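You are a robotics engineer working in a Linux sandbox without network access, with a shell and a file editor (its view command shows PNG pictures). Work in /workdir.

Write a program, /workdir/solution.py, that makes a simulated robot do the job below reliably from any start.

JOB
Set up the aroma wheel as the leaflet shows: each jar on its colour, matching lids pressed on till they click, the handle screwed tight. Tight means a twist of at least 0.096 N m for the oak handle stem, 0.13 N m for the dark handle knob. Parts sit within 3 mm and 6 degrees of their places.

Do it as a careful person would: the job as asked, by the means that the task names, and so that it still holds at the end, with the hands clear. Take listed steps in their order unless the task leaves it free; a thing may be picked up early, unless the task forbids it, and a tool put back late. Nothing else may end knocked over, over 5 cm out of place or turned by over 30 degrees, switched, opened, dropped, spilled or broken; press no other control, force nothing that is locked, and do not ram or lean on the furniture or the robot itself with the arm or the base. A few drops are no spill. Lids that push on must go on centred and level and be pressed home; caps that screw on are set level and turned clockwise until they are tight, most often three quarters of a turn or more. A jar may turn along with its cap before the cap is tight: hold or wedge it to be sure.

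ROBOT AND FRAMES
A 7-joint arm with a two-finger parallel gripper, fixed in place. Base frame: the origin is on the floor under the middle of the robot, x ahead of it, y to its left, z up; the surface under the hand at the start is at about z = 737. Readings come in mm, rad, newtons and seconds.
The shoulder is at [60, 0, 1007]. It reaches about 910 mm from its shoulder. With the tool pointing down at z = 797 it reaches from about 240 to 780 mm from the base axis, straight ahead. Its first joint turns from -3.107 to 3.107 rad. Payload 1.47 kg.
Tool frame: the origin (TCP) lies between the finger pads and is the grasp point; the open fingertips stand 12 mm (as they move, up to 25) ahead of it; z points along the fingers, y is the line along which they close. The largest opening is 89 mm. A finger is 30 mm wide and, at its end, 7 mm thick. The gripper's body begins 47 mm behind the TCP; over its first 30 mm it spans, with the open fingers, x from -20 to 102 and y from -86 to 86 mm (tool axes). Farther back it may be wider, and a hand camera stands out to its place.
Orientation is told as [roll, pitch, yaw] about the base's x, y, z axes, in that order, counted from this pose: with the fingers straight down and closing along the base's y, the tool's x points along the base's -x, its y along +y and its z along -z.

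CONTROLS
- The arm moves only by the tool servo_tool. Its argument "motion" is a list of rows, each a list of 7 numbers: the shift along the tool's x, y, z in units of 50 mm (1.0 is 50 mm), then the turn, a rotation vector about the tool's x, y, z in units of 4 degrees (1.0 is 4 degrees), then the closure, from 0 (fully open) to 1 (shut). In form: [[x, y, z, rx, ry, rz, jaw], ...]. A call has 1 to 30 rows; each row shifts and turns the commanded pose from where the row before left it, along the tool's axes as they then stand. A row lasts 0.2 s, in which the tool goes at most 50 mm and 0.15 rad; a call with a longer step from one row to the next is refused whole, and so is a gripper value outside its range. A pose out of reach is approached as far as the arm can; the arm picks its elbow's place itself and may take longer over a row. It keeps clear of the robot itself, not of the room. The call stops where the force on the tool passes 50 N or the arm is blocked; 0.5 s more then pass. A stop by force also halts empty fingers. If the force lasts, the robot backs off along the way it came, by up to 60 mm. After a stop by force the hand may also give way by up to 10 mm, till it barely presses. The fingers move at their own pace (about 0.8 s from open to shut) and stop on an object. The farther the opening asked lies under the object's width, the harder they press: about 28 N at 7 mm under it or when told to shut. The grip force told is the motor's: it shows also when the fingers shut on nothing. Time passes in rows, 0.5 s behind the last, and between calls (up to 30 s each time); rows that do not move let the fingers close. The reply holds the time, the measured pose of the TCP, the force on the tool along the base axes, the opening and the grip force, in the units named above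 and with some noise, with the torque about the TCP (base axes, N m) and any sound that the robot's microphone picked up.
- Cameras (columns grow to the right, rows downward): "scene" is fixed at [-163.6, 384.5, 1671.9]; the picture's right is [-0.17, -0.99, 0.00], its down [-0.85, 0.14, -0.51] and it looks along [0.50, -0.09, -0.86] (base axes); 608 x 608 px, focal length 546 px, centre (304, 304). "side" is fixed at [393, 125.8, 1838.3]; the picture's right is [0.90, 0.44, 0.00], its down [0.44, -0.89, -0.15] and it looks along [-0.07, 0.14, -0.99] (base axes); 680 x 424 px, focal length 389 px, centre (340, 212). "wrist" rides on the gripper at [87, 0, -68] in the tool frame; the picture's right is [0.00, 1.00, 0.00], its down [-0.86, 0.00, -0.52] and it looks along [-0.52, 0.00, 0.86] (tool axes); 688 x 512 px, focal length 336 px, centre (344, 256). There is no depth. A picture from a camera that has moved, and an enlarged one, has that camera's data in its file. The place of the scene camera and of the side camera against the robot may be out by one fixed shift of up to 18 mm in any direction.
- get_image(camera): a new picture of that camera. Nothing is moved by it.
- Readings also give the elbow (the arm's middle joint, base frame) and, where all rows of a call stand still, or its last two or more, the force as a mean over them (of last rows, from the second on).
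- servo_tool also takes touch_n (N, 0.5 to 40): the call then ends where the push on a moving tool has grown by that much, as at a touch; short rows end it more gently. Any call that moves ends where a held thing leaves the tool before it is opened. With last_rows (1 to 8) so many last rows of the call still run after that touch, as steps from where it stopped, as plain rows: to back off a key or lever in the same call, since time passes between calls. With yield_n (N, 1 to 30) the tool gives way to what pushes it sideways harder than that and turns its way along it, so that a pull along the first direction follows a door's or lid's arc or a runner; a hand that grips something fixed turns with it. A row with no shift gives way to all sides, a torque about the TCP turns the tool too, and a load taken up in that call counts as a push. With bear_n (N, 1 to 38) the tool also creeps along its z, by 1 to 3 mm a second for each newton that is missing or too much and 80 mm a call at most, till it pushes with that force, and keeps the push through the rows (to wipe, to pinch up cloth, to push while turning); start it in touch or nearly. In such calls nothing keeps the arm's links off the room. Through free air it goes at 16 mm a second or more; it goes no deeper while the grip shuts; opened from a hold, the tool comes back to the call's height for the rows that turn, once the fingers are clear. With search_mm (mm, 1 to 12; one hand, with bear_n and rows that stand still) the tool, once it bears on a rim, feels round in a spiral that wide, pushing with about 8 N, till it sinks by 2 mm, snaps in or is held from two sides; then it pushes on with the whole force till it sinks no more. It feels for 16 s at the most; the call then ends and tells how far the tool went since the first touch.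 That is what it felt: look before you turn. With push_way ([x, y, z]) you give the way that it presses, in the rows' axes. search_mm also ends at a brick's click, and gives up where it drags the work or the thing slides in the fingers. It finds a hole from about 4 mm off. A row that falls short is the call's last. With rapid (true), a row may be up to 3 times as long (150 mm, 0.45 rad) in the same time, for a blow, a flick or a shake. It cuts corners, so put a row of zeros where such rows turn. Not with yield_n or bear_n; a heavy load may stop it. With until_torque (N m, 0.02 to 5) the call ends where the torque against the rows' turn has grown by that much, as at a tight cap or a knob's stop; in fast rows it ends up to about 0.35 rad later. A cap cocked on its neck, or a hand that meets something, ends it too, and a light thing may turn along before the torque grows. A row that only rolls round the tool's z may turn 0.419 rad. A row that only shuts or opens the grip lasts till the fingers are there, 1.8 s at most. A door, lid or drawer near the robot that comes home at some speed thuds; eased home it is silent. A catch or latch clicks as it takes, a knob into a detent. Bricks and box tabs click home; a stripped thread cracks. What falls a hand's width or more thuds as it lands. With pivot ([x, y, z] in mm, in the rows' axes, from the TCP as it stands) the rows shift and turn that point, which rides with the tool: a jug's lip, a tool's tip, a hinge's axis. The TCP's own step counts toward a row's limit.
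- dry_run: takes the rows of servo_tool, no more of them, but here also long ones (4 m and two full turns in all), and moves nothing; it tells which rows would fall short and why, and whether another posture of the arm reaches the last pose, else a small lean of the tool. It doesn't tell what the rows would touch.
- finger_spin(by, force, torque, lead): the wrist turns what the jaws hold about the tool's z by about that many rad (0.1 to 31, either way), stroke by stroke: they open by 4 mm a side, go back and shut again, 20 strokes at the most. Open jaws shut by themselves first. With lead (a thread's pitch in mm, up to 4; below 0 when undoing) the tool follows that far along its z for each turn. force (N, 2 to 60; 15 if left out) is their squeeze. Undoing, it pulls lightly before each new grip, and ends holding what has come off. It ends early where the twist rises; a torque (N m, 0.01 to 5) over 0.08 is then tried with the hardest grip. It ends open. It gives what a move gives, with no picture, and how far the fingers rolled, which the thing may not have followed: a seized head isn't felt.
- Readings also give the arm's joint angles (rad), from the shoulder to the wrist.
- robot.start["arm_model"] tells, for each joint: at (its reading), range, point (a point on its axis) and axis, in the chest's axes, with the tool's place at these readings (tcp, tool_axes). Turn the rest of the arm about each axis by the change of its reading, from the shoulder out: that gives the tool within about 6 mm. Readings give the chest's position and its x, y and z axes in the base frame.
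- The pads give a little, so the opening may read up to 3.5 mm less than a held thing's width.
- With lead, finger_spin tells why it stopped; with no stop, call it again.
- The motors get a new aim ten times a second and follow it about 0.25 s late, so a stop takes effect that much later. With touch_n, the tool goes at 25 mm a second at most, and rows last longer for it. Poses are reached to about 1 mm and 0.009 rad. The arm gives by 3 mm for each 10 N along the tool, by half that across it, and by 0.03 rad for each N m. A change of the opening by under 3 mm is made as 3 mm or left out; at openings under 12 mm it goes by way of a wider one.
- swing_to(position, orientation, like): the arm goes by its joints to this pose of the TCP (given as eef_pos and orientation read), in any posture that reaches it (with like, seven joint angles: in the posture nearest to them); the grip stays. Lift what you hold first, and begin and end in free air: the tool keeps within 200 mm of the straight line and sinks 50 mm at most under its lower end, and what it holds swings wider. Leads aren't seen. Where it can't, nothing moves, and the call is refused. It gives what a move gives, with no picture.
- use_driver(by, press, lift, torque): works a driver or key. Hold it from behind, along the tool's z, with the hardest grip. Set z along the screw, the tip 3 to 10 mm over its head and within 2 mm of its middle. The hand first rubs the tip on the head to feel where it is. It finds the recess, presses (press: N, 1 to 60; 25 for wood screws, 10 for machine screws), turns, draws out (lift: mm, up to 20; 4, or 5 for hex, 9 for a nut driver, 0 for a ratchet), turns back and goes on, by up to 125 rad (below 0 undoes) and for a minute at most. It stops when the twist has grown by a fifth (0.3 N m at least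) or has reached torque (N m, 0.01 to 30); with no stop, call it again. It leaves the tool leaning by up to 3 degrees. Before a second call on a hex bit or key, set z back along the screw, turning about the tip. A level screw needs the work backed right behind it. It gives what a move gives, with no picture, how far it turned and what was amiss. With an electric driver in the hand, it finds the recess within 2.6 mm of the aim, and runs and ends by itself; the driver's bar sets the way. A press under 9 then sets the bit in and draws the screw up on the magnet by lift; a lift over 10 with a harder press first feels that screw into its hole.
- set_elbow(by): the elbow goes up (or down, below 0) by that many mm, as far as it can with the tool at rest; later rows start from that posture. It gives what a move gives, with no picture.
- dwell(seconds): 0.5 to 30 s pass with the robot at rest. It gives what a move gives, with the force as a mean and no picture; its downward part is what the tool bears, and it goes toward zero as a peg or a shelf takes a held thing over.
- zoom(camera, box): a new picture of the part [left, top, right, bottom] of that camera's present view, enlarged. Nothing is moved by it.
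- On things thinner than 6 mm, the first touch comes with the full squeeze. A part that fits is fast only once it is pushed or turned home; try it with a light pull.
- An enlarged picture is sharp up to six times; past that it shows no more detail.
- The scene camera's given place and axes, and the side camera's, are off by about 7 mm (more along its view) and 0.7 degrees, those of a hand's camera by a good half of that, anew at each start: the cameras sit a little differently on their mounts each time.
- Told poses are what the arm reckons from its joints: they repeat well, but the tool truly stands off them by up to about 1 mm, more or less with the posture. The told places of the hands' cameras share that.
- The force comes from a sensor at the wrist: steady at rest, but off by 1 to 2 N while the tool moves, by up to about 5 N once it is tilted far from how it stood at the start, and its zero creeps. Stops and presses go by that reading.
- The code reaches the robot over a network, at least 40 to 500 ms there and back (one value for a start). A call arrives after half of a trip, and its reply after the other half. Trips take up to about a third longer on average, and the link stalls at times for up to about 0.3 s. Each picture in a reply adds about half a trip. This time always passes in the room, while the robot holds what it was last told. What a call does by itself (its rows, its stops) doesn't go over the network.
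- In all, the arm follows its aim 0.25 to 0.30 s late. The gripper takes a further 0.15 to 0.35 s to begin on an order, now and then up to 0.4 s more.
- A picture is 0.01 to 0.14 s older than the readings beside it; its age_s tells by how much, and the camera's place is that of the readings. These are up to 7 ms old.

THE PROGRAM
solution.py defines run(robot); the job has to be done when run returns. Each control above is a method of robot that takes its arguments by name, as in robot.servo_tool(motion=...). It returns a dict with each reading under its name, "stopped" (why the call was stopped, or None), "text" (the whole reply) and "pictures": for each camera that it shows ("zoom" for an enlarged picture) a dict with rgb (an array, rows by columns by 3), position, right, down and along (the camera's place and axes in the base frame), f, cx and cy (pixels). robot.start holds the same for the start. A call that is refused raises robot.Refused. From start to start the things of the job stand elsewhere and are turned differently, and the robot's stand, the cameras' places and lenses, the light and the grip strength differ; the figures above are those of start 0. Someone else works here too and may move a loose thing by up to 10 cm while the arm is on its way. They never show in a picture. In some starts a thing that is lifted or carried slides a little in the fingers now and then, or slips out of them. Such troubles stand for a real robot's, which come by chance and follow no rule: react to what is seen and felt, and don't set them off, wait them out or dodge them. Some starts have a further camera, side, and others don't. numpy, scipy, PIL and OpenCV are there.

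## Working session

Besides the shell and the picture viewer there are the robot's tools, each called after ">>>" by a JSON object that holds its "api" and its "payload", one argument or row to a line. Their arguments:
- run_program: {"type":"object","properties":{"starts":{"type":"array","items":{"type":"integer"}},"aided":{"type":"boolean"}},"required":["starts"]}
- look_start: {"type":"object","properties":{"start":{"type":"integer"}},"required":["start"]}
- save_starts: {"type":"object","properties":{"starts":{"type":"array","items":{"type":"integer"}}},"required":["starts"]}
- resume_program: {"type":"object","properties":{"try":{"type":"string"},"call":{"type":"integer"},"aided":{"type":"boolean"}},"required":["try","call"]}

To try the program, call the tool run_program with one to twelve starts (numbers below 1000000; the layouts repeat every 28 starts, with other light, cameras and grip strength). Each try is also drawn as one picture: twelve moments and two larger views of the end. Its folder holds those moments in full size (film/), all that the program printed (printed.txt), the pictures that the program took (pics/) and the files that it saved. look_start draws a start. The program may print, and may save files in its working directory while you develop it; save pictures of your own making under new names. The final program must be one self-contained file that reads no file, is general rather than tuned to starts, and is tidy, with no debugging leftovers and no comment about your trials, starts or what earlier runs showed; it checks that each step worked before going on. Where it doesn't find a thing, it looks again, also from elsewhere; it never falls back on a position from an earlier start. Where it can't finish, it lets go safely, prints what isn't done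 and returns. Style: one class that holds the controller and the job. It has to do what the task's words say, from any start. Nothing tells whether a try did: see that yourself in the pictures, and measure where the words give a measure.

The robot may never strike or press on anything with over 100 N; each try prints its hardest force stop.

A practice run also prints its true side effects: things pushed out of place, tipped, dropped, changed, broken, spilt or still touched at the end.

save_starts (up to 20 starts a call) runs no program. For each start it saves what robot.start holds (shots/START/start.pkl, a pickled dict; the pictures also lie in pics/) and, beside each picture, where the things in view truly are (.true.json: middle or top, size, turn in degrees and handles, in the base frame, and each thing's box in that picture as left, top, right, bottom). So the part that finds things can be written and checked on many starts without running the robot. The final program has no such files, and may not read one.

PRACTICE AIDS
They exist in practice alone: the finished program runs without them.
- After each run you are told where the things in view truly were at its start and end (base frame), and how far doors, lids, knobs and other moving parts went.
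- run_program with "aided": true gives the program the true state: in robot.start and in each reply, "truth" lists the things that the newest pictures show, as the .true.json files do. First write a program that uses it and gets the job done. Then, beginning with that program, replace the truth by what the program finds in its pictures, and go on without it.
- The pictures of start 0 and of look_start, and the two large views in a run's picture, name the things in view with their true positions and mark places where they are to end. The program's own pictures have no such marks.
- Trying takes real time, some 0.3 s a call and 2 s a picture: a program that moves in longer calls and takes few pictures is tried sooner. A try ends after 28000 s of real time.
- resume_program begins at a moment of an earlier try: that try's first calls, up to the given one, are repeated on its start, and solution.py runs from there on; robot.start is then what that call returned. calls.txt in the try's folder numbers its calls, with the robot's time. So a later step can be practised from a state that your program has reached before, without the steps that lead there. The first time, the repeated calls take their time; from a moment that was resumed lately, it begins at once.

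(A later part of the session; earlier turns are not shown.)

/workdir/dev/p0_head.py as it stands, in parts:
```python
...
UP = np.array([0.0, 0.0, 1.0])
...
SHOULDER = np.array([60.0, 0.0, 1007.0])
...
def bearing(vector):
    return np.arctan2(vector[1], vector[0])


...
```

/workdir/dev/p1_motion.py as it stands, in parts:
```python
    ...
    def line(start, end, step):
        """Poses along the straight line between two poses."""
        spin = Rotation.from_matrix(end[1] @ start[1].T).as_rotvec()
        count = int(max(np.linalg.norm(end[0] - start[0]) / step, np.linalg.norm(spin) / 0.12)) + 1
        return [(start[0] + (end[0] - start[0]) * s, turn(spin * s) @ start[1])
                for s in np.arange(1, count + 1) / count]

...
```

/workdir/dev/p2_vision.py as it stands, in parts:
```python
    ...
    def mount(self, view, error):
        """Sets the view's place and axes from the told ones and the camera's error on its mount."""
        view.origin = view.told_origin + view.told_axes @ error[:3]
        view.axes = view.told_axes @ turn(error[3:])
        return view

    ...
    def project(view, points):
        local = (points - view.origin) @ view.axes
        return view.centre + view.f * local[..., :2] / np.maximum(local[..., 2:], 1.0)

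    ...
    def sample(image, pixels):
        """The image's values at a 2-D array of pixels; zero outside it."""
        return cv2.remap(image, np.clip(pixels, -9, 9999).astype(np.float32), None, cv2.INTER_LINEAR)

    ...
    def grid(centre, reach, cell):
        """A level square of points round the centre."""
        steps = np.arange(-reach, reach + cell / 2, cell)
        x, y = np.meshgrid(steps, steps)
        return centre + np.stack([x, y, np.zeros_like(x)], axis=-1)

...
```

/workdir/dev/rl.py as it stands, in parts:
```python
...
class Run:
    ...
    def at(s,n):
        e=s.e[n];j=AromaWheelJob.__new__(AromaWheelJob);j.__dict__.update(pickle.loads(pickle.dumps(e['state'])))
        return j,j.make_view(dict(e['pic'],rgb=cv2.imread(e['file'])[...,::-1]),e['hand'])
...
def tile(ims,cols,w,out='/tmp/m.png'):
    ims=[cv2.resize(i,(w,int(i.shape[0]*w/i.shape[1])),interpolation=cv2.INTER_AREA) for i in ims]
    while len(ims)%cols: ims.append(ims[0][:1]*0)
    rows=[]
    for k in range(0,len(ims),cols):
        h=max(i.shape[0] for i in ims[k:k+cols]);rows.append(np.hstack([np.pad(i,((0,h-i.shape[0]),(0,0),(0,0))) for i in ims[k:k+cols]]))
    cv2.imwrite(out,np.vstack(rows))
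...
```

```bash
cd /workdir/dev; cat dbg.py x3.py build.sh rl.py tr.sh ed.py; ls ../runs | tail -20
```

```text
import pickle, time, traceback, sys
class Spy:
    def __init__(s, robot):
        s._r = robot; s.start = robot.start; s.Refused = robot.Refused; s.n = 0; s.truth = None; s.f = open('trace.txt', 'w')
    def __getattr__(s, name):
        fn = getattr(s._r, name)
        def call(**kw):
            o = fn(**kw); s.n += 1; s.truth = o.get('truth')
            st = [f.name for f in traceback.extract_stack()[:-1] if f.name not in ('follow', 'run', 'w', '<module>', '_run_code', '_run_module_as_main', 'main', '<listcomp>')][-3:]
            skip = ('mean force', 'clock', 'eef_pos', 'orientation', 'contact_force', 'torque', 'width', 'finger_force', 'joint', 'elbow', 'chest', 'taken')
            extra = ' | '.join(l for l in o['text'].split('\n') if not l.startswith(skip) and 'f, cx and cy' not in l)
            extra = extra.split('; the commanded pose now')[0].replace('the force on the tool changed by as much as was asked', 'touch') + ''.join(' | ' + x for x in extra.split('; the commanded pose now')[-1].split(' | ')[1:] if 'commanded pose now' in extra)
            a = {k: (len(v) if k == 'motion' else v) for k, v in kw.items() if k not in ('camera', 'box', 'position', 'orientation', 'like')}
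            vals = [o[k] for k in ('clock', 'eef_pos', 'contact_force', 'torque', 'width', 'finger_force') if k in o]
            if 'joint angles' in o: vals.append([round(o['joint angles'][k], 1) for k in (0, 2, 4, 5, 6)])
            print(s.n, '>'.join(st), name if name != 'servo_tool' else '', ' '.join(f'{k[:5]}={v}' for k, v in a.items()), *[str(v).replace(' ', '') for v in vals], extra, file=s.f, flush=True)
            return o
        return call

def run(robot):
    np.set_printoptions(suppress=True, precision=2, linewidth=200)
    spy = Spy(robot); j = AromaWheelJob(spy); t = time.time(); log = []
    def say(*a): print('  #', *a, file=spy.f, flush=True)
    import builtins
    def pr(*a, **k):
        if not k: say('PRINT', *a); a = (spy.n, j.held.part.name if j.held else '') + tuple(str(x).replace('Trying again: ', '').replace('; the commanded pose is now the measured one', '')[:160] for x in a)
        if k or a[-1] != 'dropped': builtins.print(*a, **k)
    globals()['print'] = pr
    mv = j.make_view; j.say = say
    def make_view(p, h):
        v = mv(p, h); q = dict(p); q.pop('rgb')
        log.append(pickle.dumps(dict(pic=q, hand=h, n=spy.n, truth=spy.truth, state={k: x for k, x in vars(j).items() if k not in ('robot', 'reply') and not callable(x)})))
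        return v
    j.make_view = make_view
    def hook(name, after):
        if not hasattr(j, name): return
        fn = getattr(j, name)
        def w(*a, **k):
            r = fn(*a, **k); after(r, *a); return r
        setattr(j, name, w)
    hook('find', lambda r, p, *a: (len(a[0]) < 5 or p.score + p.agree < 1.4 or p.kind == 'stem') and say('find', p.name, r, '%.2f %.2f' % (p.score, p.agree), p.foot, p.axis if p.axis[2] < .9 else '', 'hollow %.2f' % getattr(j, 'hollow', -1) if p.kind == 'lid' else ''))
    hook('find_on_wheel', lambda r, p, *a: say('onwheel', p.name, r, '%.2f %.2f' % (p.score, p.agree), p.foot, p.axis))
    hook('track_wheel', lambda r, *a: say('wheel', r, j.hub, '%.1f' % np.degrees(j.wheel_yaw), j.wheel_quality))
    hook('calibrate', lambda r, *a: say('calib', r, j.hub, '%.1f' % np.degrees(j.wheel_yaw), j.camera_error[:3], j.camera_error[3:] * 1000))
    try:
        j.run()
    except Exception:
        say(traceback.format_exc()); print(traceback.format_exc().split('\n')[-2][:200])
    pickle.dump(log, open('log.pkl', 'wb')); print('real s', round(time.time() - t))

# experiment: let go of parts in mid travel
import random
_gt = AromaWheelJob.go_through
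def go_through(self, poses, share=0.3):
    if not hasattr(self, 'dropped'): self.dropped = set(); self.seed = int(self.robot.start['eef_pos'][0] * 10)
    h = self.held
    if h and len(poses) > 9 and h.part.name not in self.dropped:
        rng = random.Random(self.seed + self.robot.n)
        if self.hangs_true() or rng.random() < .3:
            self.dropped.add(h.part.name)
            if rng.random() < DROP_SHARE:
                over = [i for i, p in enumerate(poses) if span(p[0] - self.hub) < 150]
                k = over[0] if over and rng.random() < WHEEL_SHARE else rng.randint(2, 6)
                self.follow(poses[:k + 1]); self.grip(self.opening + 12)
                self.say('DROP', h.part.name, self.position, round(span(self.position - self.hub)))
                raise RuntimeError('dropped')
    return _gt(self, poses, share)
AromaWheelJob.go_through = go_through
def _run(self):
    self.persist(self.survey)
    for p in self.parts:
        if p.kind == 'lid' and not next(q for q in self.parts if q.kind == 'jar' and q.colour == p.colour).fitted: continue
        if p.kind in ('collar', 'knob') and not self.parts[("collar","knob").index(p.kind)].fitted: continue
        self.persist(self.fit, p)
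    self.persist(self.stand_clear)
    print('missing', [p.name for p in self.parts if not p.fitted])
AromaWheelJob.run = _run
DROP_SHARE, WHEEL_SHARE = 0.6, 0.4
#!/bin/bash
cd /workdir/dev
if [ "$1" = final ]; then
  cat p0_head.py p1_motion.py p2_vision.py p3_parts.py p4_plan.py p5_job.py | grep -v '# DEBUG' | sed -e :a -e '/^\n*$/{$d;N;ba' -e '}' > ../solution.py
  printf '\n\ndef run(robot):\n    AromaWheelJob(robot).run()\n' >> ../solution.py
else cat p0_head.py p1_motion.py p2_vision.py p3_parts.py p4_plan.py p5_job.py dbg.py $1 > ../solution.py; fi
python3 -m py_compile ../solution.py
"""run log loader: R=Run(dir); j,v=R.at(n) gives job state + view for my call number n"""
import sys,pickle,glob,os;sys.path[:0]=['/workdir','/workdir/dev']
from solution import *
np.set_printoptions(suppress=True,precision=2,linewidth=200)
class Run:
    def __init__(s,d):
        if not os.path.isdir(d): d=glob.glob('/workdir/runs/'+d+'*')[0]
        s.d=d;s.log=[pickle.loads(x) for x in pickle.load(open(d+'/log.pkl','rb'))]
        files=[f for f in sorted(glob.glob(d+'/pics/*.png'),key=lambda f:int(os.path.basename(f).split('_')[0])) if not os.path.basename(f).startswith('000')]
        ns={int(l.split()[0]) for l in open(d+'/trace.txt') if ' get_image' in l or ' zoom' in l};es=[e for e in s.log if e['n'] in ns]
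        s.e={e['n']:dict(e,file=f) for e,f in zip(es,files[len(files)-len(es):])}
    def at(s,n):
        e=s.e[n];j=AromaWheelJob.__new__(AromaWheelJob);j.__dict__.update(pickle.loads(pickle.dumps(e['state'])))
        return j,j.make_view(dict(e['pic'],rgb=cv2.imread(e['file'])[...,::-1]),e['hand'])
def draw(v,j,items,scale=1):
    im=cv2.resize(np.clip(v.rgb[...,::-1]*1.25,0,255).astype(np.uint8),None,fx=scale,fy=scale,interpolation=cv2.INTER_CUBIC)
    for pts,c in items:
        for p in j.project(v,pts): cv2.circle(im,tuple(np.round((p+.5)*scale-.5).astype(int).tolist()),1,c,-1)
    return im
def tile(ims,cols,w,out='/tmp/m.png'):
    ims=[cv2.resize(i,(w,int(i.shape[0]*w/i.shape[1])),interpolation=cv2.INTER_AREA) for i in ims]
    while len(ims)%cols: ims.append(ims[0][:1]*0)
    rows=[]
    for k in range(0,len(ims),cols):
        h=max(i.shape[0] for i in ims[k:k+cols]);rows.append(np.hstack([np.pad(i,((0,h-i.shape[0]),(0,0),(0,0))) for i in ims[k:k+cols]]))
    cv2.imwrite(out,np.vstack(rows))
if __name__=='__main__':
    R=Run(sys.argv[1]);ims=[]
    for n in sys.argv[4:]:
        im=np.clip(cv2.imread(R.e[int(n)]['file'])*1.25,0,255).astype(np.uint8);cv2.putText(im,n,(4,24),0,.9,(0,0,255),2);ims.append(im)
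    tile(ims,int(sys.argv[2]),int(sys.argv[3]))
#!/bin/bash
# tr.sh run from to
awk -v a=$2 -v b=$3 '$1+0>=a && $1!="#" {p=1} $1+0>b && $1!="#" {p=0} p' /workdir/runs/$1/trace.txt | grep -v 'get_image\|zoom' | sed 's/>go_through//; s/motio=/m/; s/; the commanded pose is now the measured one//' | cut -c1-${4:-230}
import re
def sub(p,a,b):
    p='/workdir/dev/'+p;s=open(p).read();assert s.count(a)==1,(s.count(a),a);open(p,'w').write(s.replace(a,b))
def method(p,text):
    """replace the method(s) of that name, or append"""
    p='/workdir/dev/'+p;s=open(p).read();text=text.strip('\n')+'\n\n'
    name=re.search(r'def (\w+)',text).group(1)
    m=re.search(r'(    @staticmethod\n)?    def %s\(.*?\n\n(?=    def |    @|    # -|\Z)'%name,s,re.S)
    open(p,'w').write(s[:m.start()]+text+s[m.end():] if m else s+text)
def drop(p,name):
    p='/workdir/dev/'+p;s=open(p).read()
    m=re.search(r'(    @staticmethod\n)?    def %s\(.*?\n\n(?=    def |    @|    # -|\Z)'%name,s,re.S)
    open(p,'w').write(s[:m.start()]+s[m.end():])
012_start0
012_start1
012_start12
012_start17
012_start3
012_start4
012_start6
012_start7
012_start8
012_start9
013_start16
013_start26
013_start4
013_start7
014_start10
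014_start14
014_start16
014_start25
014_start4
014_start7
```

```bash
cd /workdir; sed -n 1,400p runs/014_start16/trace.txt | cut -c1-260 | grep -n "" | sed -n 45,130p
```

```text
45:  # PRINT Trying again: dropped
46:39 move>go_through>go_through  motio=3 92.2 [439.7,324.7,889.4] [0.0,0.5,0.2] [-0.08,0.02,0.0] 36.4 0.1 [0.4,0.3,-0.0,0.8,2.1] 
47:40 travel>go_through>go_through  motio=22 97.3 [474.9,231.3,1071.0] [0.3,0.2,-0.3] [-0.05,0.01,0.0] 13.6 0.2 [0.5,0.0,0.0,0.7,-0.0] 
48:41 look_over>look_at>shoot get_image  
49:42 travel>go_through>go_through  motio=10 100.3 [352.9,375.0,1070.9] [0.2,0.0,-0.1] [-0.05,0.0,0.01] 13.6 0.1 [0.7,0.2,0.1,0.7,-0.1] 
50:43 look_over>look_at>shoot get_image  
51:  # find oak stem True 0.87 0.71 [442.61 374.32 745.43] [ 0.19 -0.98  0.  ] 
52:44 travel>go_through>go_through  motio=26 109.3 [452.7,321.4,828.6] [0.1,0.1,-0.1] [-0.05,0.02,0.01] 38.4 0.1 [0.4,0.2,0.3,0.6,1.7] 
53:45 pick>reach_for>shoot get_image  
54:  # find oak stem True 0.96 0.75 [442.69 374.89 745.43] [ 0.19 -0.98  0.  ] 
55:46 move>go_through>go_through  motio=2 111.3 [453.7,323.0,820.6] [0.1,0.4,-0.1] [-0.07,0.02,0.01] 38.4 0.2 [0.4,0.2,0.3,0.6,1.7] 
56:47 pick>reach_for>feel  motio=12 touch=6 114.4 [453.7,321.2,762.9] [0.0,0.1,0.5] [-0.05,0.0,0.01] 38.4 0.1 [0.4,0.2,0.4,0.5,1.7] 
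57:48 take_upright>pick>grip  motio=1 115.9 [453.8,321.2,763.1] [-0.1,0.1,0.4] [-0.02,-0.03,-0.01] 24.8 25.4 [0.4,0.2,0.4,0.5,1.7] 
58:49 take_upright>pick>shoot get_image  
59:50 pick>view_of_held>magnify zoom  
60:  # gripped oak stem [ 0.17  0.01 -0.05] 0.72
61:51 travel>go_through>go_through  motio=20 121.2 [458.3,326.6,880.0] [0.2,0.3,0.0] [0.07,0.04,-0.07] 24.8 24.9 [1.0,-0.0,-0.7,1.6,2.5] the wrist leant on something, up to 60 N | hardest press of base, trunk or arm so far: 45 N | stops so far: 1 | stopped in row
62:  # PRINT Trying again: stopped in row 17: the arm was blocked (hand on something outside); the commanded pose is now the measured one
63:52 move>go_through>go_through  motio=4 122.8 [458.2,326.5,920.2] [0.5,0.1,-0.2] [0.07,0.05,-0.11] 24.8 25.6 [1.1,-0.0,-0.7,1.6,2.4] hardest press of base, trunk or arm so far: 45 N | stops so far: 1
64:53 travel>go_through>go_through  motio=8 124.4 [457.9,331.0,920.0] [0.7,0.4,-0.1] [0.08,0.07,-0.15] 24.8 25.0 [1.1,-0.0,-0.8,1.7,2.4] the wrist leant on something, up to 73 N | hardest press of base, trunk or arm so far: 45 N | stops so far: 2 | stopped in row
65:  # PRINT Trying again: stopped in row 5: the arm was blocked; the commanded pose is now the measured one
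66:54 move>go_through>go_through  motio=4 125.5 [457.0,331.1,927.4] [0.4,0.3,-0.3] [0.05,0.04,-0.11] 24.8 25.1 [1.1,-0.0,-0.8,1.7,2.4] the wrist leant on something, up to 21 N | hardest press of base, trunk or arm so far: 45 N | stops so far: 3 | stopped in row 3
67:  # PRINT Trying again: stopped in row 3: the arm was blocked; the commanded pose is now the measured one
68:55 move>go_through>go_through  motio=4 127.0 [457.3,331.1,967.9] [0.2,0.4,-0.4] [0.05,0.02,-0.11] 24.8 24.9 [1.1,-0.0,-0.8,1.8,2.3] the wrist leant on something, up to 7 N | hardest press of base, trunk or arm so far: 45 N | stops so far: 3
69:56 travel>go_through>go_through  motio=8 129.4 [459.5,315.8,973.4] [0.1,0.2,-0.2] [0.05,0.02,-0.07] 24.8 25.5 [1.1,-0.1,-0.8,1.8,2.3] the wrist leant on something, up to 51 N | hardest press of base, trunk or arm so far: 49 N | stops so far: 4 | stopped in row
70:  # PRINT Trying again: stopped in row 5: the arm was blocked (hand on something outside); the commanded pose is now the measured one
71:57 move>go_through>go_through  motio=4 130.9 [459.3,315.9,1013.5] [0.1,0.5,-0.2] [0.06,0.01,-0.09] 24.8 24.6 [1.1,-0.1,-0.8,1.8,2.3] hardest press of base, trunk or arm so far: 49 N | stops so far: 4
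72:58 travel>go_through>go_through  motio=9 133.3 [459.9,309.5,1008.2] [-0.1,0.2,-0.3] [0.07,0.0,-0.05] 24.8 24.8 [1.1,-0.1,-0.8,1.8,2.3] the wrist leant on something, up to 54 N | hardest press of base, trunk or arm so far: 49 N | stops so far: 5 | stopped in ro
73:  # PRINT Trying again: stopped in row 5: the arm was blocked; the commanded pose is now the measured one
74:59 move>go_through>go_through  motio=4 134.9 [460.0,309.0,1048.3] [0.1,0.1,-0.2] [0.09,0.01,-0.08] 24.8 24.8 [1.1,-0.1,-0.9,1.9,2.2] hardest press of base, trunk or arm so far: 49 N | stops so far: 5
75:60 travel>go_through>go_through  motio=10 137.5 [462.2,303.9,1033.5] [0.4,0.4,-0.4] [0.05,0.03,-0.14] 24.8 24.8 [1.1,-0.1,-0.9,1.9,2.3] the wrist leant on something, up to 37 N | hardest press of base, trunk or arm so far: 49 N | stops so far: 6 | stopped in r
76:  # PRINT Trying again: stopped in row 6: the arm was blocked; the commanded pose is now the measured one
77:61 move>go_through>go_through  motio=4 139.0 [462.2,303.6,1073.3] [0.0,0.1,-0.2] [0.09,0.01,-0.07] 24.8 24.7 [1.1,-0.1,-0.9,2.0,2.2] hardest press of base, trunk or arm so far: 49 N | stops so far: 6
78:62 travel>go_through>go_through  motio=11 141.6 [462.8,300.1,1046.1] [0.4,0.0,0.0] [0.13,0.06,-0.12] 24.8 25.3 [1.1,-0.1,-0.9,1.9,2.2] the wrist leant on something, up to 132 N | hardest press of base, trunk or arm so far: 67 N | stops so far: 7 | stopped in r
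79:  # PRINT Trying again: stopped in row 6: the arm was blocked; the commanded pose is now the measured one
80:63 move>go_through>go_through  motio=4 143.2 [462.8,300.0,1086.6] [0.3,0.1,-0.5] [0.05,0.02,-0.12] 24.8 24.9 [1.1,-0.1,-0.9,2.0,2.2] hardest press of base, trunk or arm so far: 67 N | stops so far: 7
81:64 travel>go_through>go_through  motio=11 144.9 [460.6,309.1,1067.3] [0.2,0.3,-0.3] [0.07,0.02,-0.11] 24.8 24.8 [1.2,-0.1,-0.9,2.0,2.2] the wrist leant on something, up to 19 N | hardest press of base, trunk or arm so far: 67 N | stops so far: 8, the hardest a
82:  # PRINT Trying again: stopped in row 6: the force on the tool passed its limit at 50 N (the readings are from after the stop); the commanded pose is now the measured one
83:65 move>go_through>go_through  motio=4 145.9 [461.5,308.9,1068.8] [0.1,0.2,0.2] [0.15,0.04,-0.09] 24.8 25.1 [1.2,-0.1,-0.9,2.0,2.2] the wrist leant on something, up to 33 N | hardest press of base, trunk or arm so far: 67 N | stops so far: 9, the hardest at 50
84:  # PRINT Trying again: stopped in row 2: the arm was blocked; the commanded pose is now the measured one
85:66 move>go_through>go_through  motio=4 147.2 [460.8,308.9,1087.7] [0.1,0.1,-0.2] [0.1,0.02,-0.08] 24.8 25.0 [1.2,-0.1,-1.0,2.0,2.1] the wrist leant on something, up to 16 N | hardest press of base, trunk or arm so far: 67 N | stops so far: 10, the hardest at 5
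86:  # PRINT Trying again: stopped in row 3: the arm was blocked; the commanded pose is now the measured one
87:67 move>go_through>go_through  motio=4 148.3 [461.3,309.2,1092.2] [0.7,0.3,-0.2] [0.09,0.04,-0.18] 24.8 25.1 [1.2,-0.1,-1.0,2.0,2.1] the wrist leant on something, up to 18 N | hardest press of base, trunk or arm so far: 67 N | stops so far: 11, the hardest at 
88:  # PRINT Trying again: stopped in row 2: the arm was blocked; the commanded pose is now the measured one
89:68 move>go_through>go_through  motio=4 149.8 [461.3,308.7,1131.9] [0.3,0.2,-0.2] [0.09,0.03,-0.12] 24.8 25.0 [1.2,-0.1,-1.0,2.1,2.0] hardest press of base, trunk or arm so far: 67 N | stops so far: 11, the hardest at 50 N
90:69 travel>go_through>go_through  motio=12 152.3 [462.3,298.1,1126.8] [0.0,0.0,-0.1] [0.11,0.02,-0.07] 24.8 24.7 [1.2,-0.1,-1.0,2.1,2.1] the wrist leant on something, up to 62 N | hardest press of base, trunk or arm so far: 67 N | stops so far: 12, the hardest 
91:  # PRINT Trying again: stopped in row 5: the arm was blocked; the commanded pose is now the measured one
92:70 move>go_through>go_through  motio=4 153.9 [462.3,298.3,1166.7] [0.6,0.0,-0.1] [0.11,0.05,-0.14] 24.8 25.3 [1.2,-0.1,-1.0,2.1,2.0] hardest press of base, trunk or arm so far: 67 N | stops so far: 12, the hardest at 50 N
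93:71 travel>go_through>go_through  motio=13 156.7 [462.5,297.2,1111.4] [0.4,0.4,0.4] [0.16,0.06,-0.14] 24.8 25.2 [1.2,-0.1,-1.0,2.0,2.1] the wrist leant on something, up to 72 N | hardest press of base, trunk or arm so far: 67 N | stops so far: 13, the hardest a
94:  # PRINT Trying again: stopped in row 7: the arm was blocked; the commanded pose is now the measured one
95:72 move>go_through>go_through  motio=4 158.2 [462.3,297.4,1151.8] [0.5,0.2,0.1] [0.13,0.04,-0.14] 24.8 25.1 [1.2,-0.1,-1.0,2.1,2.0] hardest press of base, trunk or arm so far: 67 N | stops so far: 13, the hardest at 50 N
96:73 travel>go_through>go_through  motio=12 160.1 [463.7,306.8,1116.0] [0.3,0.1,-0.1] [0.11,0.03,-0.1] 24.8 24.8 [1.2,-0.1,-1.0,2.1,2.1] the wrist leant on something, up to 70 N | hardest press of base, trunk or arm so far: 67 N | stops so far: 14, the hardest a
97:  # PRINT Trying again: stopped in row 6: the arm was blocked; the commanded pose is now the measured one
98:74 move>go_through>go_through  motio=4 161.2 [463.7,307.0,1121.0] [0.4,0.0,0.3] [0.15,0.04,-0.12] 24.8 25.0 [1.2,-0.1,-1.0,2.1,2.1] the wrist leant on something, up to 44 N | hardest press of base, trunk or arm so far: 67 N | stops so far: 15, the hardest at 5
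99:  # PRINT Trying again: stopped in row 2: the arm was blocked; the commanded pose is now the measured one
100:75 move>go_through>go_through  motio=4 162.7 [463.9,307.1,1160.0] [0.3,-0.1,0.0] [0.13,0.03,-0.11] 24.8 25.1 [1.2,-0.1,-1.0,2.1,2.0] the wrist leant on something, up to 4 N | hardest press of base, trunk or arm so far: 67 N | stops so far: 15, the hardest at 5
101:76 travel>go_through>go_through  motio=13 164.5 [464.2,307.2,1151.4] [0.3,0.0,0.1] [0.14,0.04,-0.11] 24.8 25.0 [1.2,-0.1,-1.0,2.1,2.0] the wrist leant on something, up to 78 N | hardest press of base, trunk or arm so far: 67 N | stops so far: 16, the hardest a
102:  # PRINT Trying again: stopped in row 6: the arm was blocked; the commanded pose is now the measured one
103:77 move>go_through>go_through  motio=4 165.4 [464.3,306.9,1153.1] [0.0,0.0,-0.2] [0.11,0.01,-0.06] 24.8 25.3 [1.2,-0.1,-1.0,2.1,2.0] the wrist leant on something, up to 40 N | hardest press of base, trunk or arm so far: 67 N | stops so far: 17, the hardest at 
104:  # PRINT Trying again: stopped in row 2: the arm was blocked (hand on something outside); the commanded pose is now the measured one
105:78 move>go_through>go_through  motio=4 166.7 [465.1,308.1,1171.4] [0.3,-0.1,-0.3] [0.1,0.01,-0.11] 24.8 24.8 [1.2,-0.1,-1.1,2.1,1.9] the wrist leant on something, up to 21 N | hardest press of base, trunk or arm so far: 67 N | stops so far: 18, the hardest at 
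106:  # PRINT Trying again: stopped in row 3: the arm was blocked; the commanded pose is now the measured one
107:79 move>go_through>go_through  motio=4 168.2 [464.7,308.2,1211.6] [0.3,0.0,-0.1] [0.12,0.03,-0.1] 24.8 25.4 [1.2,-0.2,-1.1,2.2,1.8] hardest press of base, trunk or arm so far: 67 N | stops so far: 18, the hardest at 50 N
108:80 travel>go_through>go_through  motio=14 169.9 [464.7,308.1,1211.3] [0.5,0.2,0.0] [0.13,0.05,-0.13] 24.8 25.2 [1.2,-0.2,-1.1,2.2,1.8] the wrist leant on something, up to 22 N | hardest press of base, trunk or arm so far: 67 N | stops so far: 19, the hardest a
109:  # PRINT Trying again: stopped in row 5: the arm was blocked; the commanded pose is now the measured one
110:81 move>go_through>go_through  motio=4 170.9 [464.8,308.3,1213.1] [0.2,0.0,0.0] [0.12,0.03,-0.1] 24.8 25.2 [1.2,-0.2,-1.1,2.2,1.8] the wrist leant on something, up to 25 N | hardest press of base, trunk or arm so far: 67 N | stops so far: 20, the hardest at 50
111:  # PRINT Trying again: stopped in row 2: the arm was blocked; the commanded pose is now the measured one
112:82 move>go_through>go_through  motio=4 172.5 [464.8,308.2,1254.2] [0.1,0.1,-0.1] [0.12,0.02,-0.09] 24.8 24.9 [1.2,-0.2,-1.2,2.2,1.7] hardest press of base, trunk or arm so far: 67 N | stops so far: 20, the hardest at 50 N
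113:83 travel>go_through>go_through  motio=15 174.0 [464.0,307.6,1255.7] [0.2,-0.3,-0.3] [0.11,0.03,-0.1] 24.8 25.2 [1.2,-0.2,-1.2,2.2,1.7] the wrist leant on something, up to 30 N | hardest press of base, trunk or arm so far: 67 N | stops so far: 21, the hardest 
114:  # PRINT Trying again: stopped in row 5: the arm was blocked (hand on something outside); the commanded pose is now the measured one
115:84 move>go_through>go_through  motio=4 175.5 [463.7,306.8,1255.2] [0.7,-0.1,0.2] [0.17,0.07,-0.15] 24.8 25.3 [1.4,-0.7,-0.9,2.1,1.6] the wrist leant on something, up to 22 N | hardest press of base, trunk or arm so far: 67 N | stops so far: 22, the hardest at 
116:  # PRINT Trying again: stopped in row 1: the arm was blocked (hand on something outside); the commanded pose is now the measured one
117:85 move>go_through>go_through  motio=4 176.5 [463.8,306.7,1255.1] [0.3,-0.1,0.2] [0.16,0.05,-0.1] 24.8 25.5 [1.4,-0.7,-0.9,2.1,1.6] the wrist leant on something, up to 34 N | hardest press of base, trunk or arm so far: 67 N | stops so far: 23, the hardest at 5
118:  # PRINT Trying again: stopped in row 1: the arm was blocked (hand on something outside); the commanded pose is now the measured one
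119:86 move>go_through>go_through  motio=4 177.4 [464.1,306.6,1256.2] [0.4,0.0,0.1] [0.14,0.05,-0.11] 24.8 25.9 [1.4,-0.7,-0.9,2.1,1.6] the wrist leant on something, up to 38 N | hardest press of base, trunk or arm so far: 67 N | stops so far: 24, the hardest at 5
120:  # PRINT Trying again: stopped in row 2: the arm was blocked (hand on something outside); the commanded pose is now the measured one
121:87 move>go_through>go_through  motio=4 180.1 [463.7,307.3,1255.2] [0.4,0.1,0.2] [0.15,0.06,-0.12] 24.8 25.1 [0.8,0.9,-2.0,2.6,1.7] the wrist leant on something, up to 39 N | hardest press of base, trunk or arm so far: 67 N | stops so far: 25, the hardest at 50
122:  # PRINT Trying again: stopped in row 1: the arm was blocked; the commanded pose is now the measured one
123:88 move>go_through>go_through  motio=4 181.2 [463.3,306.6,1258.4] [0.1,0.0,0.0] [0.13,0.03,-0.09] 24.8 25.2 [0.8,0.9,-2.0,2.6,1.6] the wrist leant on something, up to 30 N | hardest press of base, trunk or arm so far: 67 N | stops so far: 26, the hardest at 50
124:  # PRINT Trying again: stopped in row 2: the arm was blocked (hand on something outside); the commanded pose is now the measured one
125:89 move>go_through>go_through  motio=4 182.2 [463.5,306.3,1259.4] [0.1,-0.1,0.2] [0.16,0.04,-0.08] 24.8 25.3 [0.8,0.9,-2.0,2.5,1.6] the wrist leant on something, up to 46 N | hardest press of base, trunk or arm so far: 67 N | stops so far: 27, the hardest at 5
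126:  # PRINT Trying again: stopped in row 2: the arm was blocked; the commanded pose is now the measured one
127:90 move>go_through>go_through  motio=4 183.2 [464.9,306.4,1264.4] [0.2,-0.3,0.1] [0.16,0.03,-0.08] 24.8 25.1 [0.8,0.9,-2.0,2.5,1.6] the wrist leant on something, up to 29 N | hardest press of base, trunk or arm so far: 67 N | stops so far: 28, the hardest at 5
128:  # PRINT Trying again: stopped in row 2: the arm was blocked; the commanded pose is now the measured one
129:91 move>go_through>go_through  motio=4 185.0 [464.8,295.3,1265.0] [0.2,0.2,-0.3] [0.09,0.02,-0.1] 24.8 24.9 [0.7,0.9,-1.9,2.5,1.7] out of reach, approached as far as the arm can: row 2 (row 2: the arm is stretched; short by 6.0 mm and 0.0 rad) | the wrist lean
130:  # PRINT Trying again: stopped in row 2: the arm was blocked (hand on something outside); the commanded pose is now the measured one
```

```bash
cd /workdir; ls runs/014_start16 runs/014_start16/film | head -40; grep "^51 " runs/014_start16/trace.txt; ls shots | head -40; ls runs/014_start16/pics | head
```

```text
runs/014_start16:
calls.txt
film
film.png
log.pkl
pics
printed.txt
solution.py
trace.txt

runs/014_start16/film:
00_0s.png
01_23s.png
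02_43s.png
03_85s.png
04_109s.png
05_129s.png
06_145s.png
07_172s.png
08_203s.png
09_240s.png
10_284s.png
11_316s.png
51 travel>go_through>go_through  motio=20 121.2 [458.3,326.6,880.0] [0.2,0.3,0.0] [0.07,0.04,-0.07] 24.8 24.9 [1.0,-0.0,-0.7,1.6,2.5] the wrist leant on something, up to 60 N | hardest press of base, trunk or arm so far: 45 N | stops so far: 1 | stopped in row 17: the arm was blocked (hand on something outside); the commanded pose is now the measured one
0
1
10
11
12
13
14
15
16
17
18
19
2
20
21
22
23
24
25
26
27
3
4
5
6
7
8
9
000_scene.json
000_scene.png
000_side.json
000_side.png
000_wrist.json
000_wrist.png
004_wrist.json
004_wrist.png
006_wrist.json
006_wrist.png
```

```bash
cd /workdir; rm -f /tmp/m.png; python3 -c "
import cv2,numpy as np
a=cv2.imread('runs/014_start16/film/05_129s.png');b=cv2.imread('runs/014_start16/pics/000_scene.png');c=cv2.imread('runs/014_start16/pics/000_side.png')
print(a.shape,b.shape,c.shape)
h=640
r=lambda i:cv2.resize(i,(int(i.shape[1]*h/i.shape[0]),h))
cv2.imwrite('/tmp/m.png',np.hstack([r(a),r(b)]))
"
```

```text
(400, 640, 3) (608, 608, 3) (424, 680, 3)
```

View /tmp/m.png

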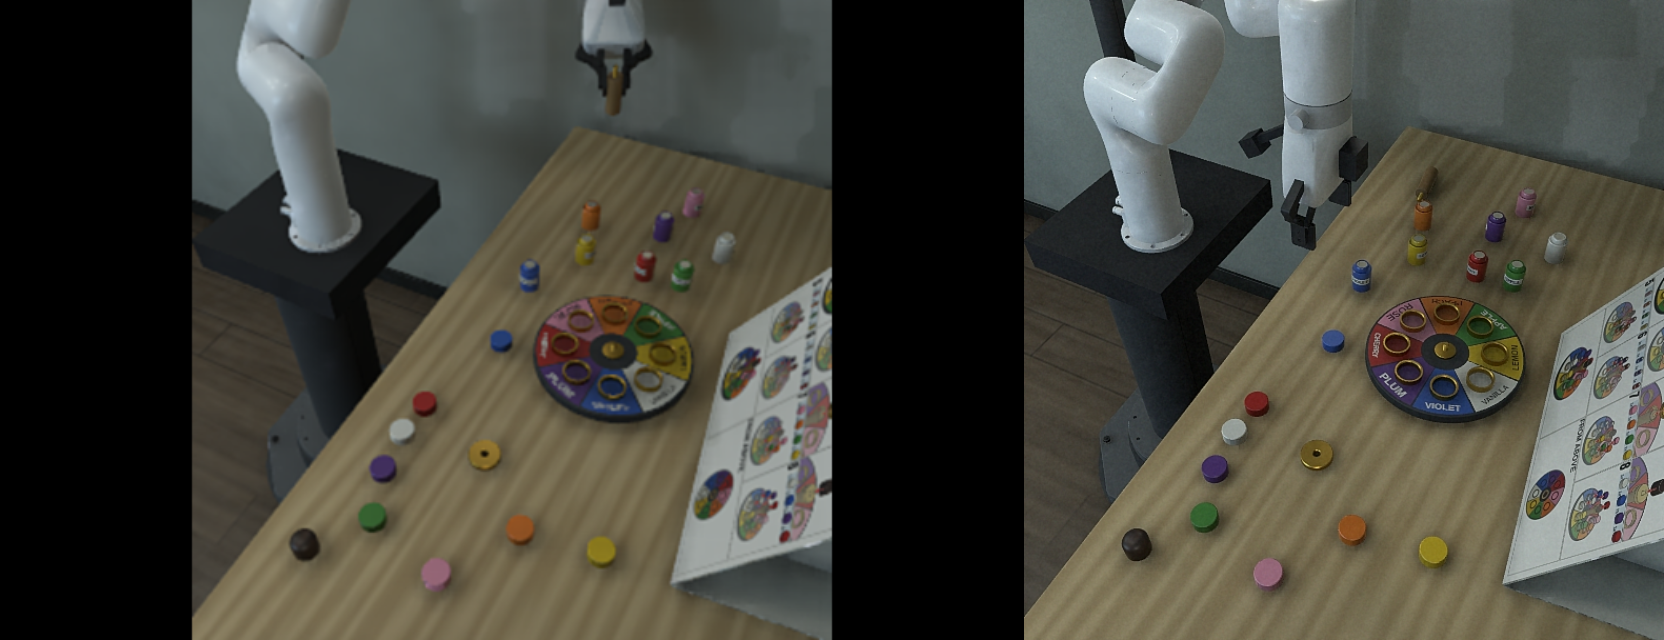

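```bash
cd /workdir; rm -f /tmp/m.png; python3 -c "
import cv2,numpy as np,glob
ims=[]
for s in range(28):
    f=sorted(glob.glob(f'shots/{s}/pics/*scene.png'))[0]
    i=cv2.imread(f);k=280/max(i.shape[:2]);i=cv2.resize(i,None,fx=k,fy=k,interpolation=cv2.INTER_AREA)
    o=np.zeros((280,280,3),np.uint8);o[:i.shape[0],:i.shape[1]]=i[:280,:280];cv2.putText(o,str(s),(4,22),0,.8,(0,0,255),2);ims.append(o)
cv2.imwrite('/tmp/m.png',np.vstack([np.hstack(ims[k:k+7]) for k in range(0,28,7)]))
"
```

```text
(no output)
```

View /tmp/m.png

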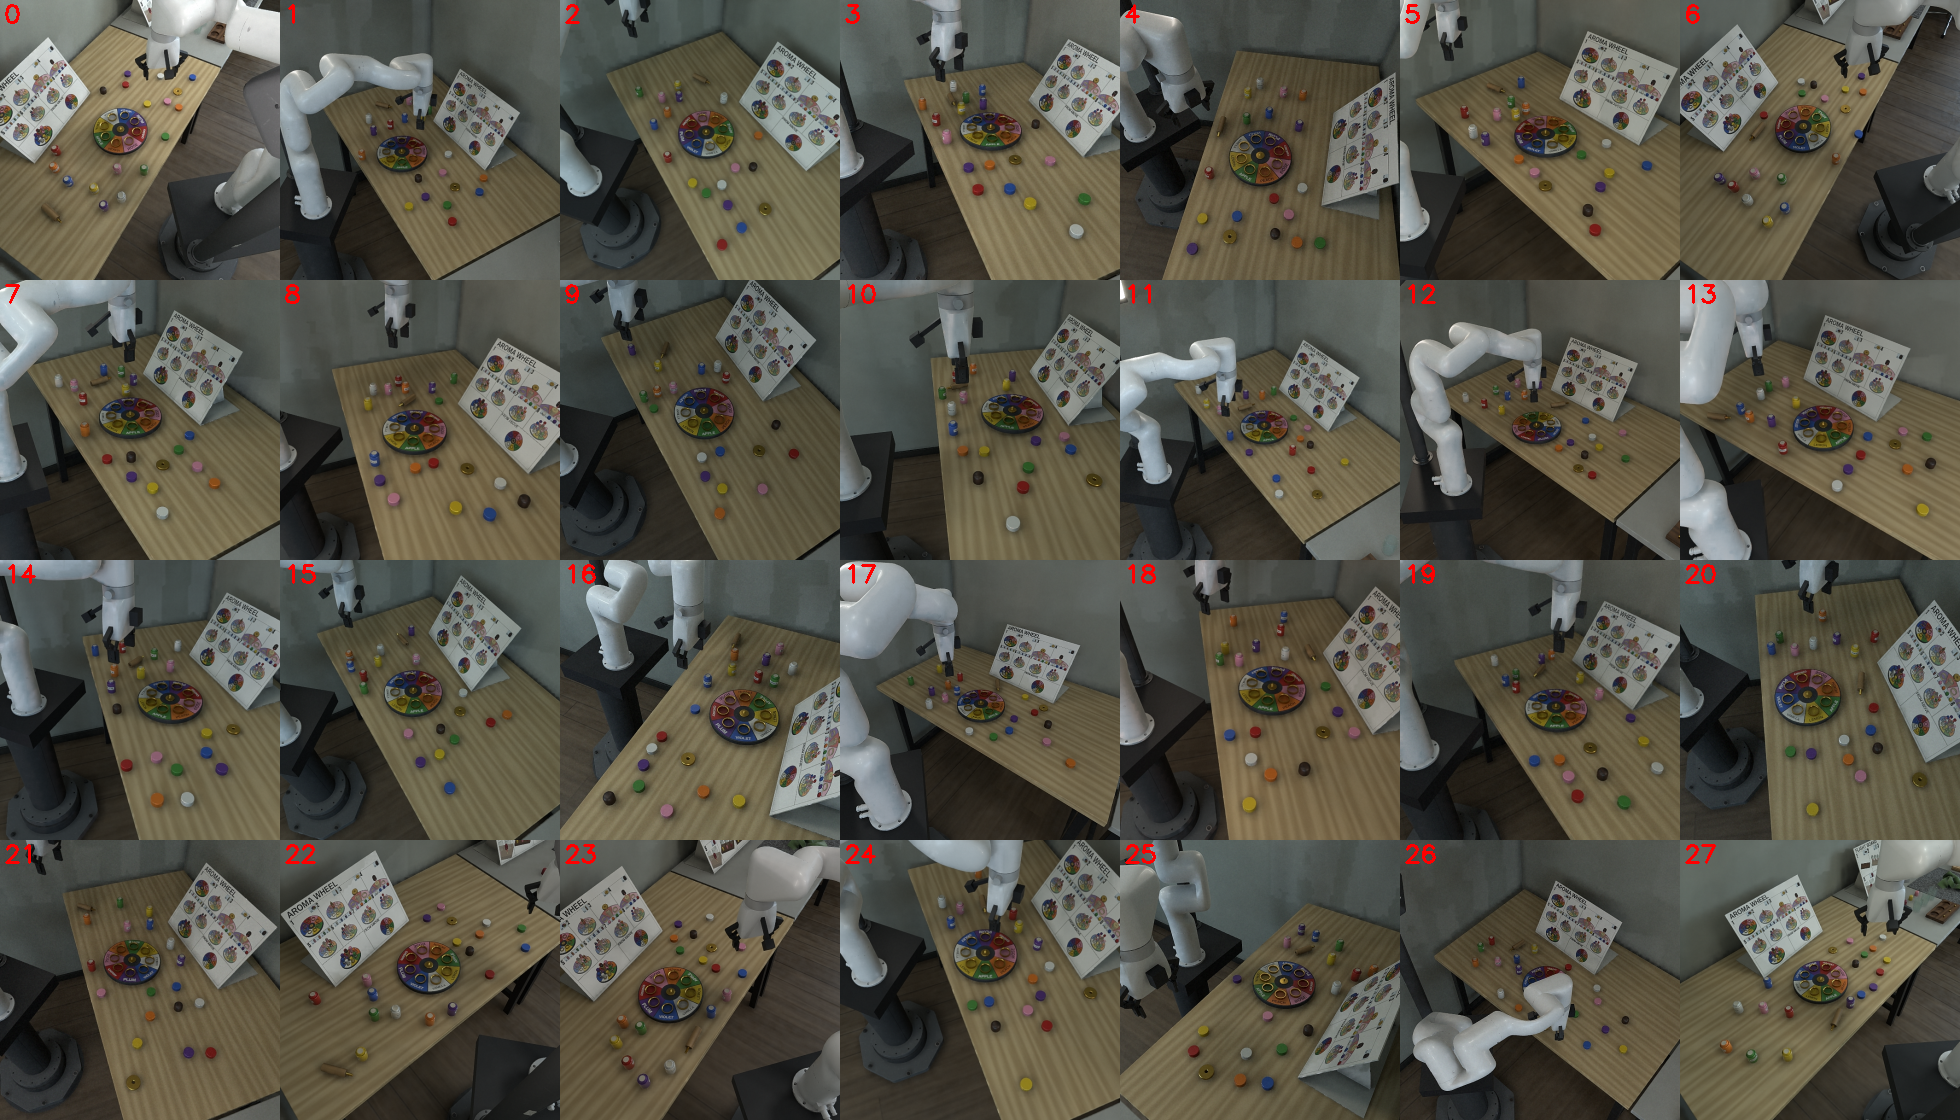

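```bash
cd /workdir; rm -f /tmp/m.png; cat > dev/tablemap.py <<'E'
from rl import *
ims=[]
for d in sys.argv[1:]:
    R=Run('/workdir/runs/'+d)
    ns=[int(l.split()[0]) for l in open(R.d+'/trace.txt') if 'get_image' in l]
    k=[i for i,l in enumerate([l for l in open(R.d+'/trace.txt') if 'get_image' in l]) if 'reach_for' in l][0]
    j,_=R.at(ns[k])
    views=[]
    for n in ns[k-8:k]:
        _,v=R.at(n);j.mount(v,j.camera_error);views.append(v)
    cells=j.grid(np.r_[500,0,j.table],800,4.0)
    tot=np.zeros(cells.shape);seen=np.zeros(cells.shape[:2])
    for v in views:
        p=j.project(v,cells);c=j.sample(v.clear,p);tot+=j.sample(v.rgb,p)*c[...,None];seen+=c
    im=np.clip(tot/np.maximum(seen,1)[...,None]*1.3,0,255).astype(np.uint8)[...,::-1].copy()
    P=lambda p:tuple(((p[:2]-cells[0,0,:2])/4).astype(int).tolist())
    cv2.circle(im,P(SHOULDER),6,(0,0,255),-1)
    for v in views: cv2.circle(im,P(v.origin),3,(0,255,255),-1)
    m,b=j.leaflet;cv2.line(im,P(m+np.cross(UP,b)*210),P(m-np.cross(UP,b)*210),(255,0,0),2)
    im=np.ascontiguousarray(im[::-1]);cv2.putText(im,d,(4,20),0,.6,(0,0,255),2);ims.append(im)
    print(d,'hub',j.hub,'leaflet',m,round(np.degrees(bearing(b)),1))
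tile(ims,4,440)
E
python3 dev/tablemap.py 014_start16 014_start4 014_start7 014_start10 014_start14 014_start25 013_start26 012_start0 012_start3 012_start6 012_start9 012_start17
```

```text
014_start16 hub [623.11 -46.2  733.13] leaflet [ 789.21 -130.77  733.13] 6.2
014_start4 hub [478.   287.54 747.71] leaflet [630.62 496.79 747.71] 35.7
014_start7 hub [524.41  85.67 738.98] leaflet [721.74 156.25 738.98] 6.4
014_start10 hub [609.9  231.55 745.19] leaflet [787.98 336.87 745.19] 1.1
014_start14 hub [536.84 197.26 748.72] leaflet [656.26 405.72 748.72] 44.2
014_start25 hub [463.53  92.16 737.16] leaflet [684.52  13.55 737.16] 1.4Traceback (most recent call last):
  File "/workdir/dev/tablemap.py", line 6, in <module>
    k=[i for i,l in enumerate([l for l in open(R.d+'/trace.txt') if 'get_image' in l]) if 'reach_for' in l][0]
      ~~~~~~~~~~~~~~~~~~~~~~~~~~~~~~~~~~~~~~~~~~~~~~~~~~~~~~~~~~~~~~~~~~~~~~~~~~~~~~~~~~~~~~~~~~~~~~~~~~~~~^^^
IndexError: list index out of range
```

View /tmp/m.png

```text
The path /tmp/m.png does not exist. Please provide a valid path.
```

```bash
cd /workdir; rm -f /tmp/m.png; python3 dev/tablemap.py 014_start16 014_start4 014_start7 014_start10 014_start14 014_start25 012_start1 012_start0 012_start3 012_start6 012_start9 012_start17
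```

```text
014_start16 hub [623.11 -46.2  733.13] leaflet [ 789.21 -130.77  733.13] 6.2
014_start4 hub [478.   287.54 747.71] leaflet [630.62 496.79 747.71] 35.7
014_start7 hub [524.41  85.67 738.98] leaflet [721.74 156.25 738.98] 6.4
014_start10 hub [609.9  231.55 745.19] leaflet [787.98 336.87 745.19] 1.1
014_start14 hub [536.84 197.26 748.72] leaflet [656.26 405.72 748.72] 44.2
014_start25 hub [463.53  92.16 737.16] leaflet [684.52  13.55 737.16] 1.4
012_start1 hub [335.06 366.14 743.42] leaflet [580.81 483.66 743.42] 42.2
012_start0 hub [430.36 365.47 737.39] leaflet [507.42 603.78 737.39] 53.2
012_start3 hub [377.25 415.97 735.81] leaflet [565.91 581.22 735.81] 48.1
012_start6 hub [424.01 442.91 743.39] leaflet [559.54 635.57 743.39] 48.3
012_start9 hub [496.02 326.15 737.31] leaflet [576.04 605.31 737.31] 40.8
012_start17 hub [465.24 411.15 736.11] leaflet [708.09 510.6  736.11] 32.8
```

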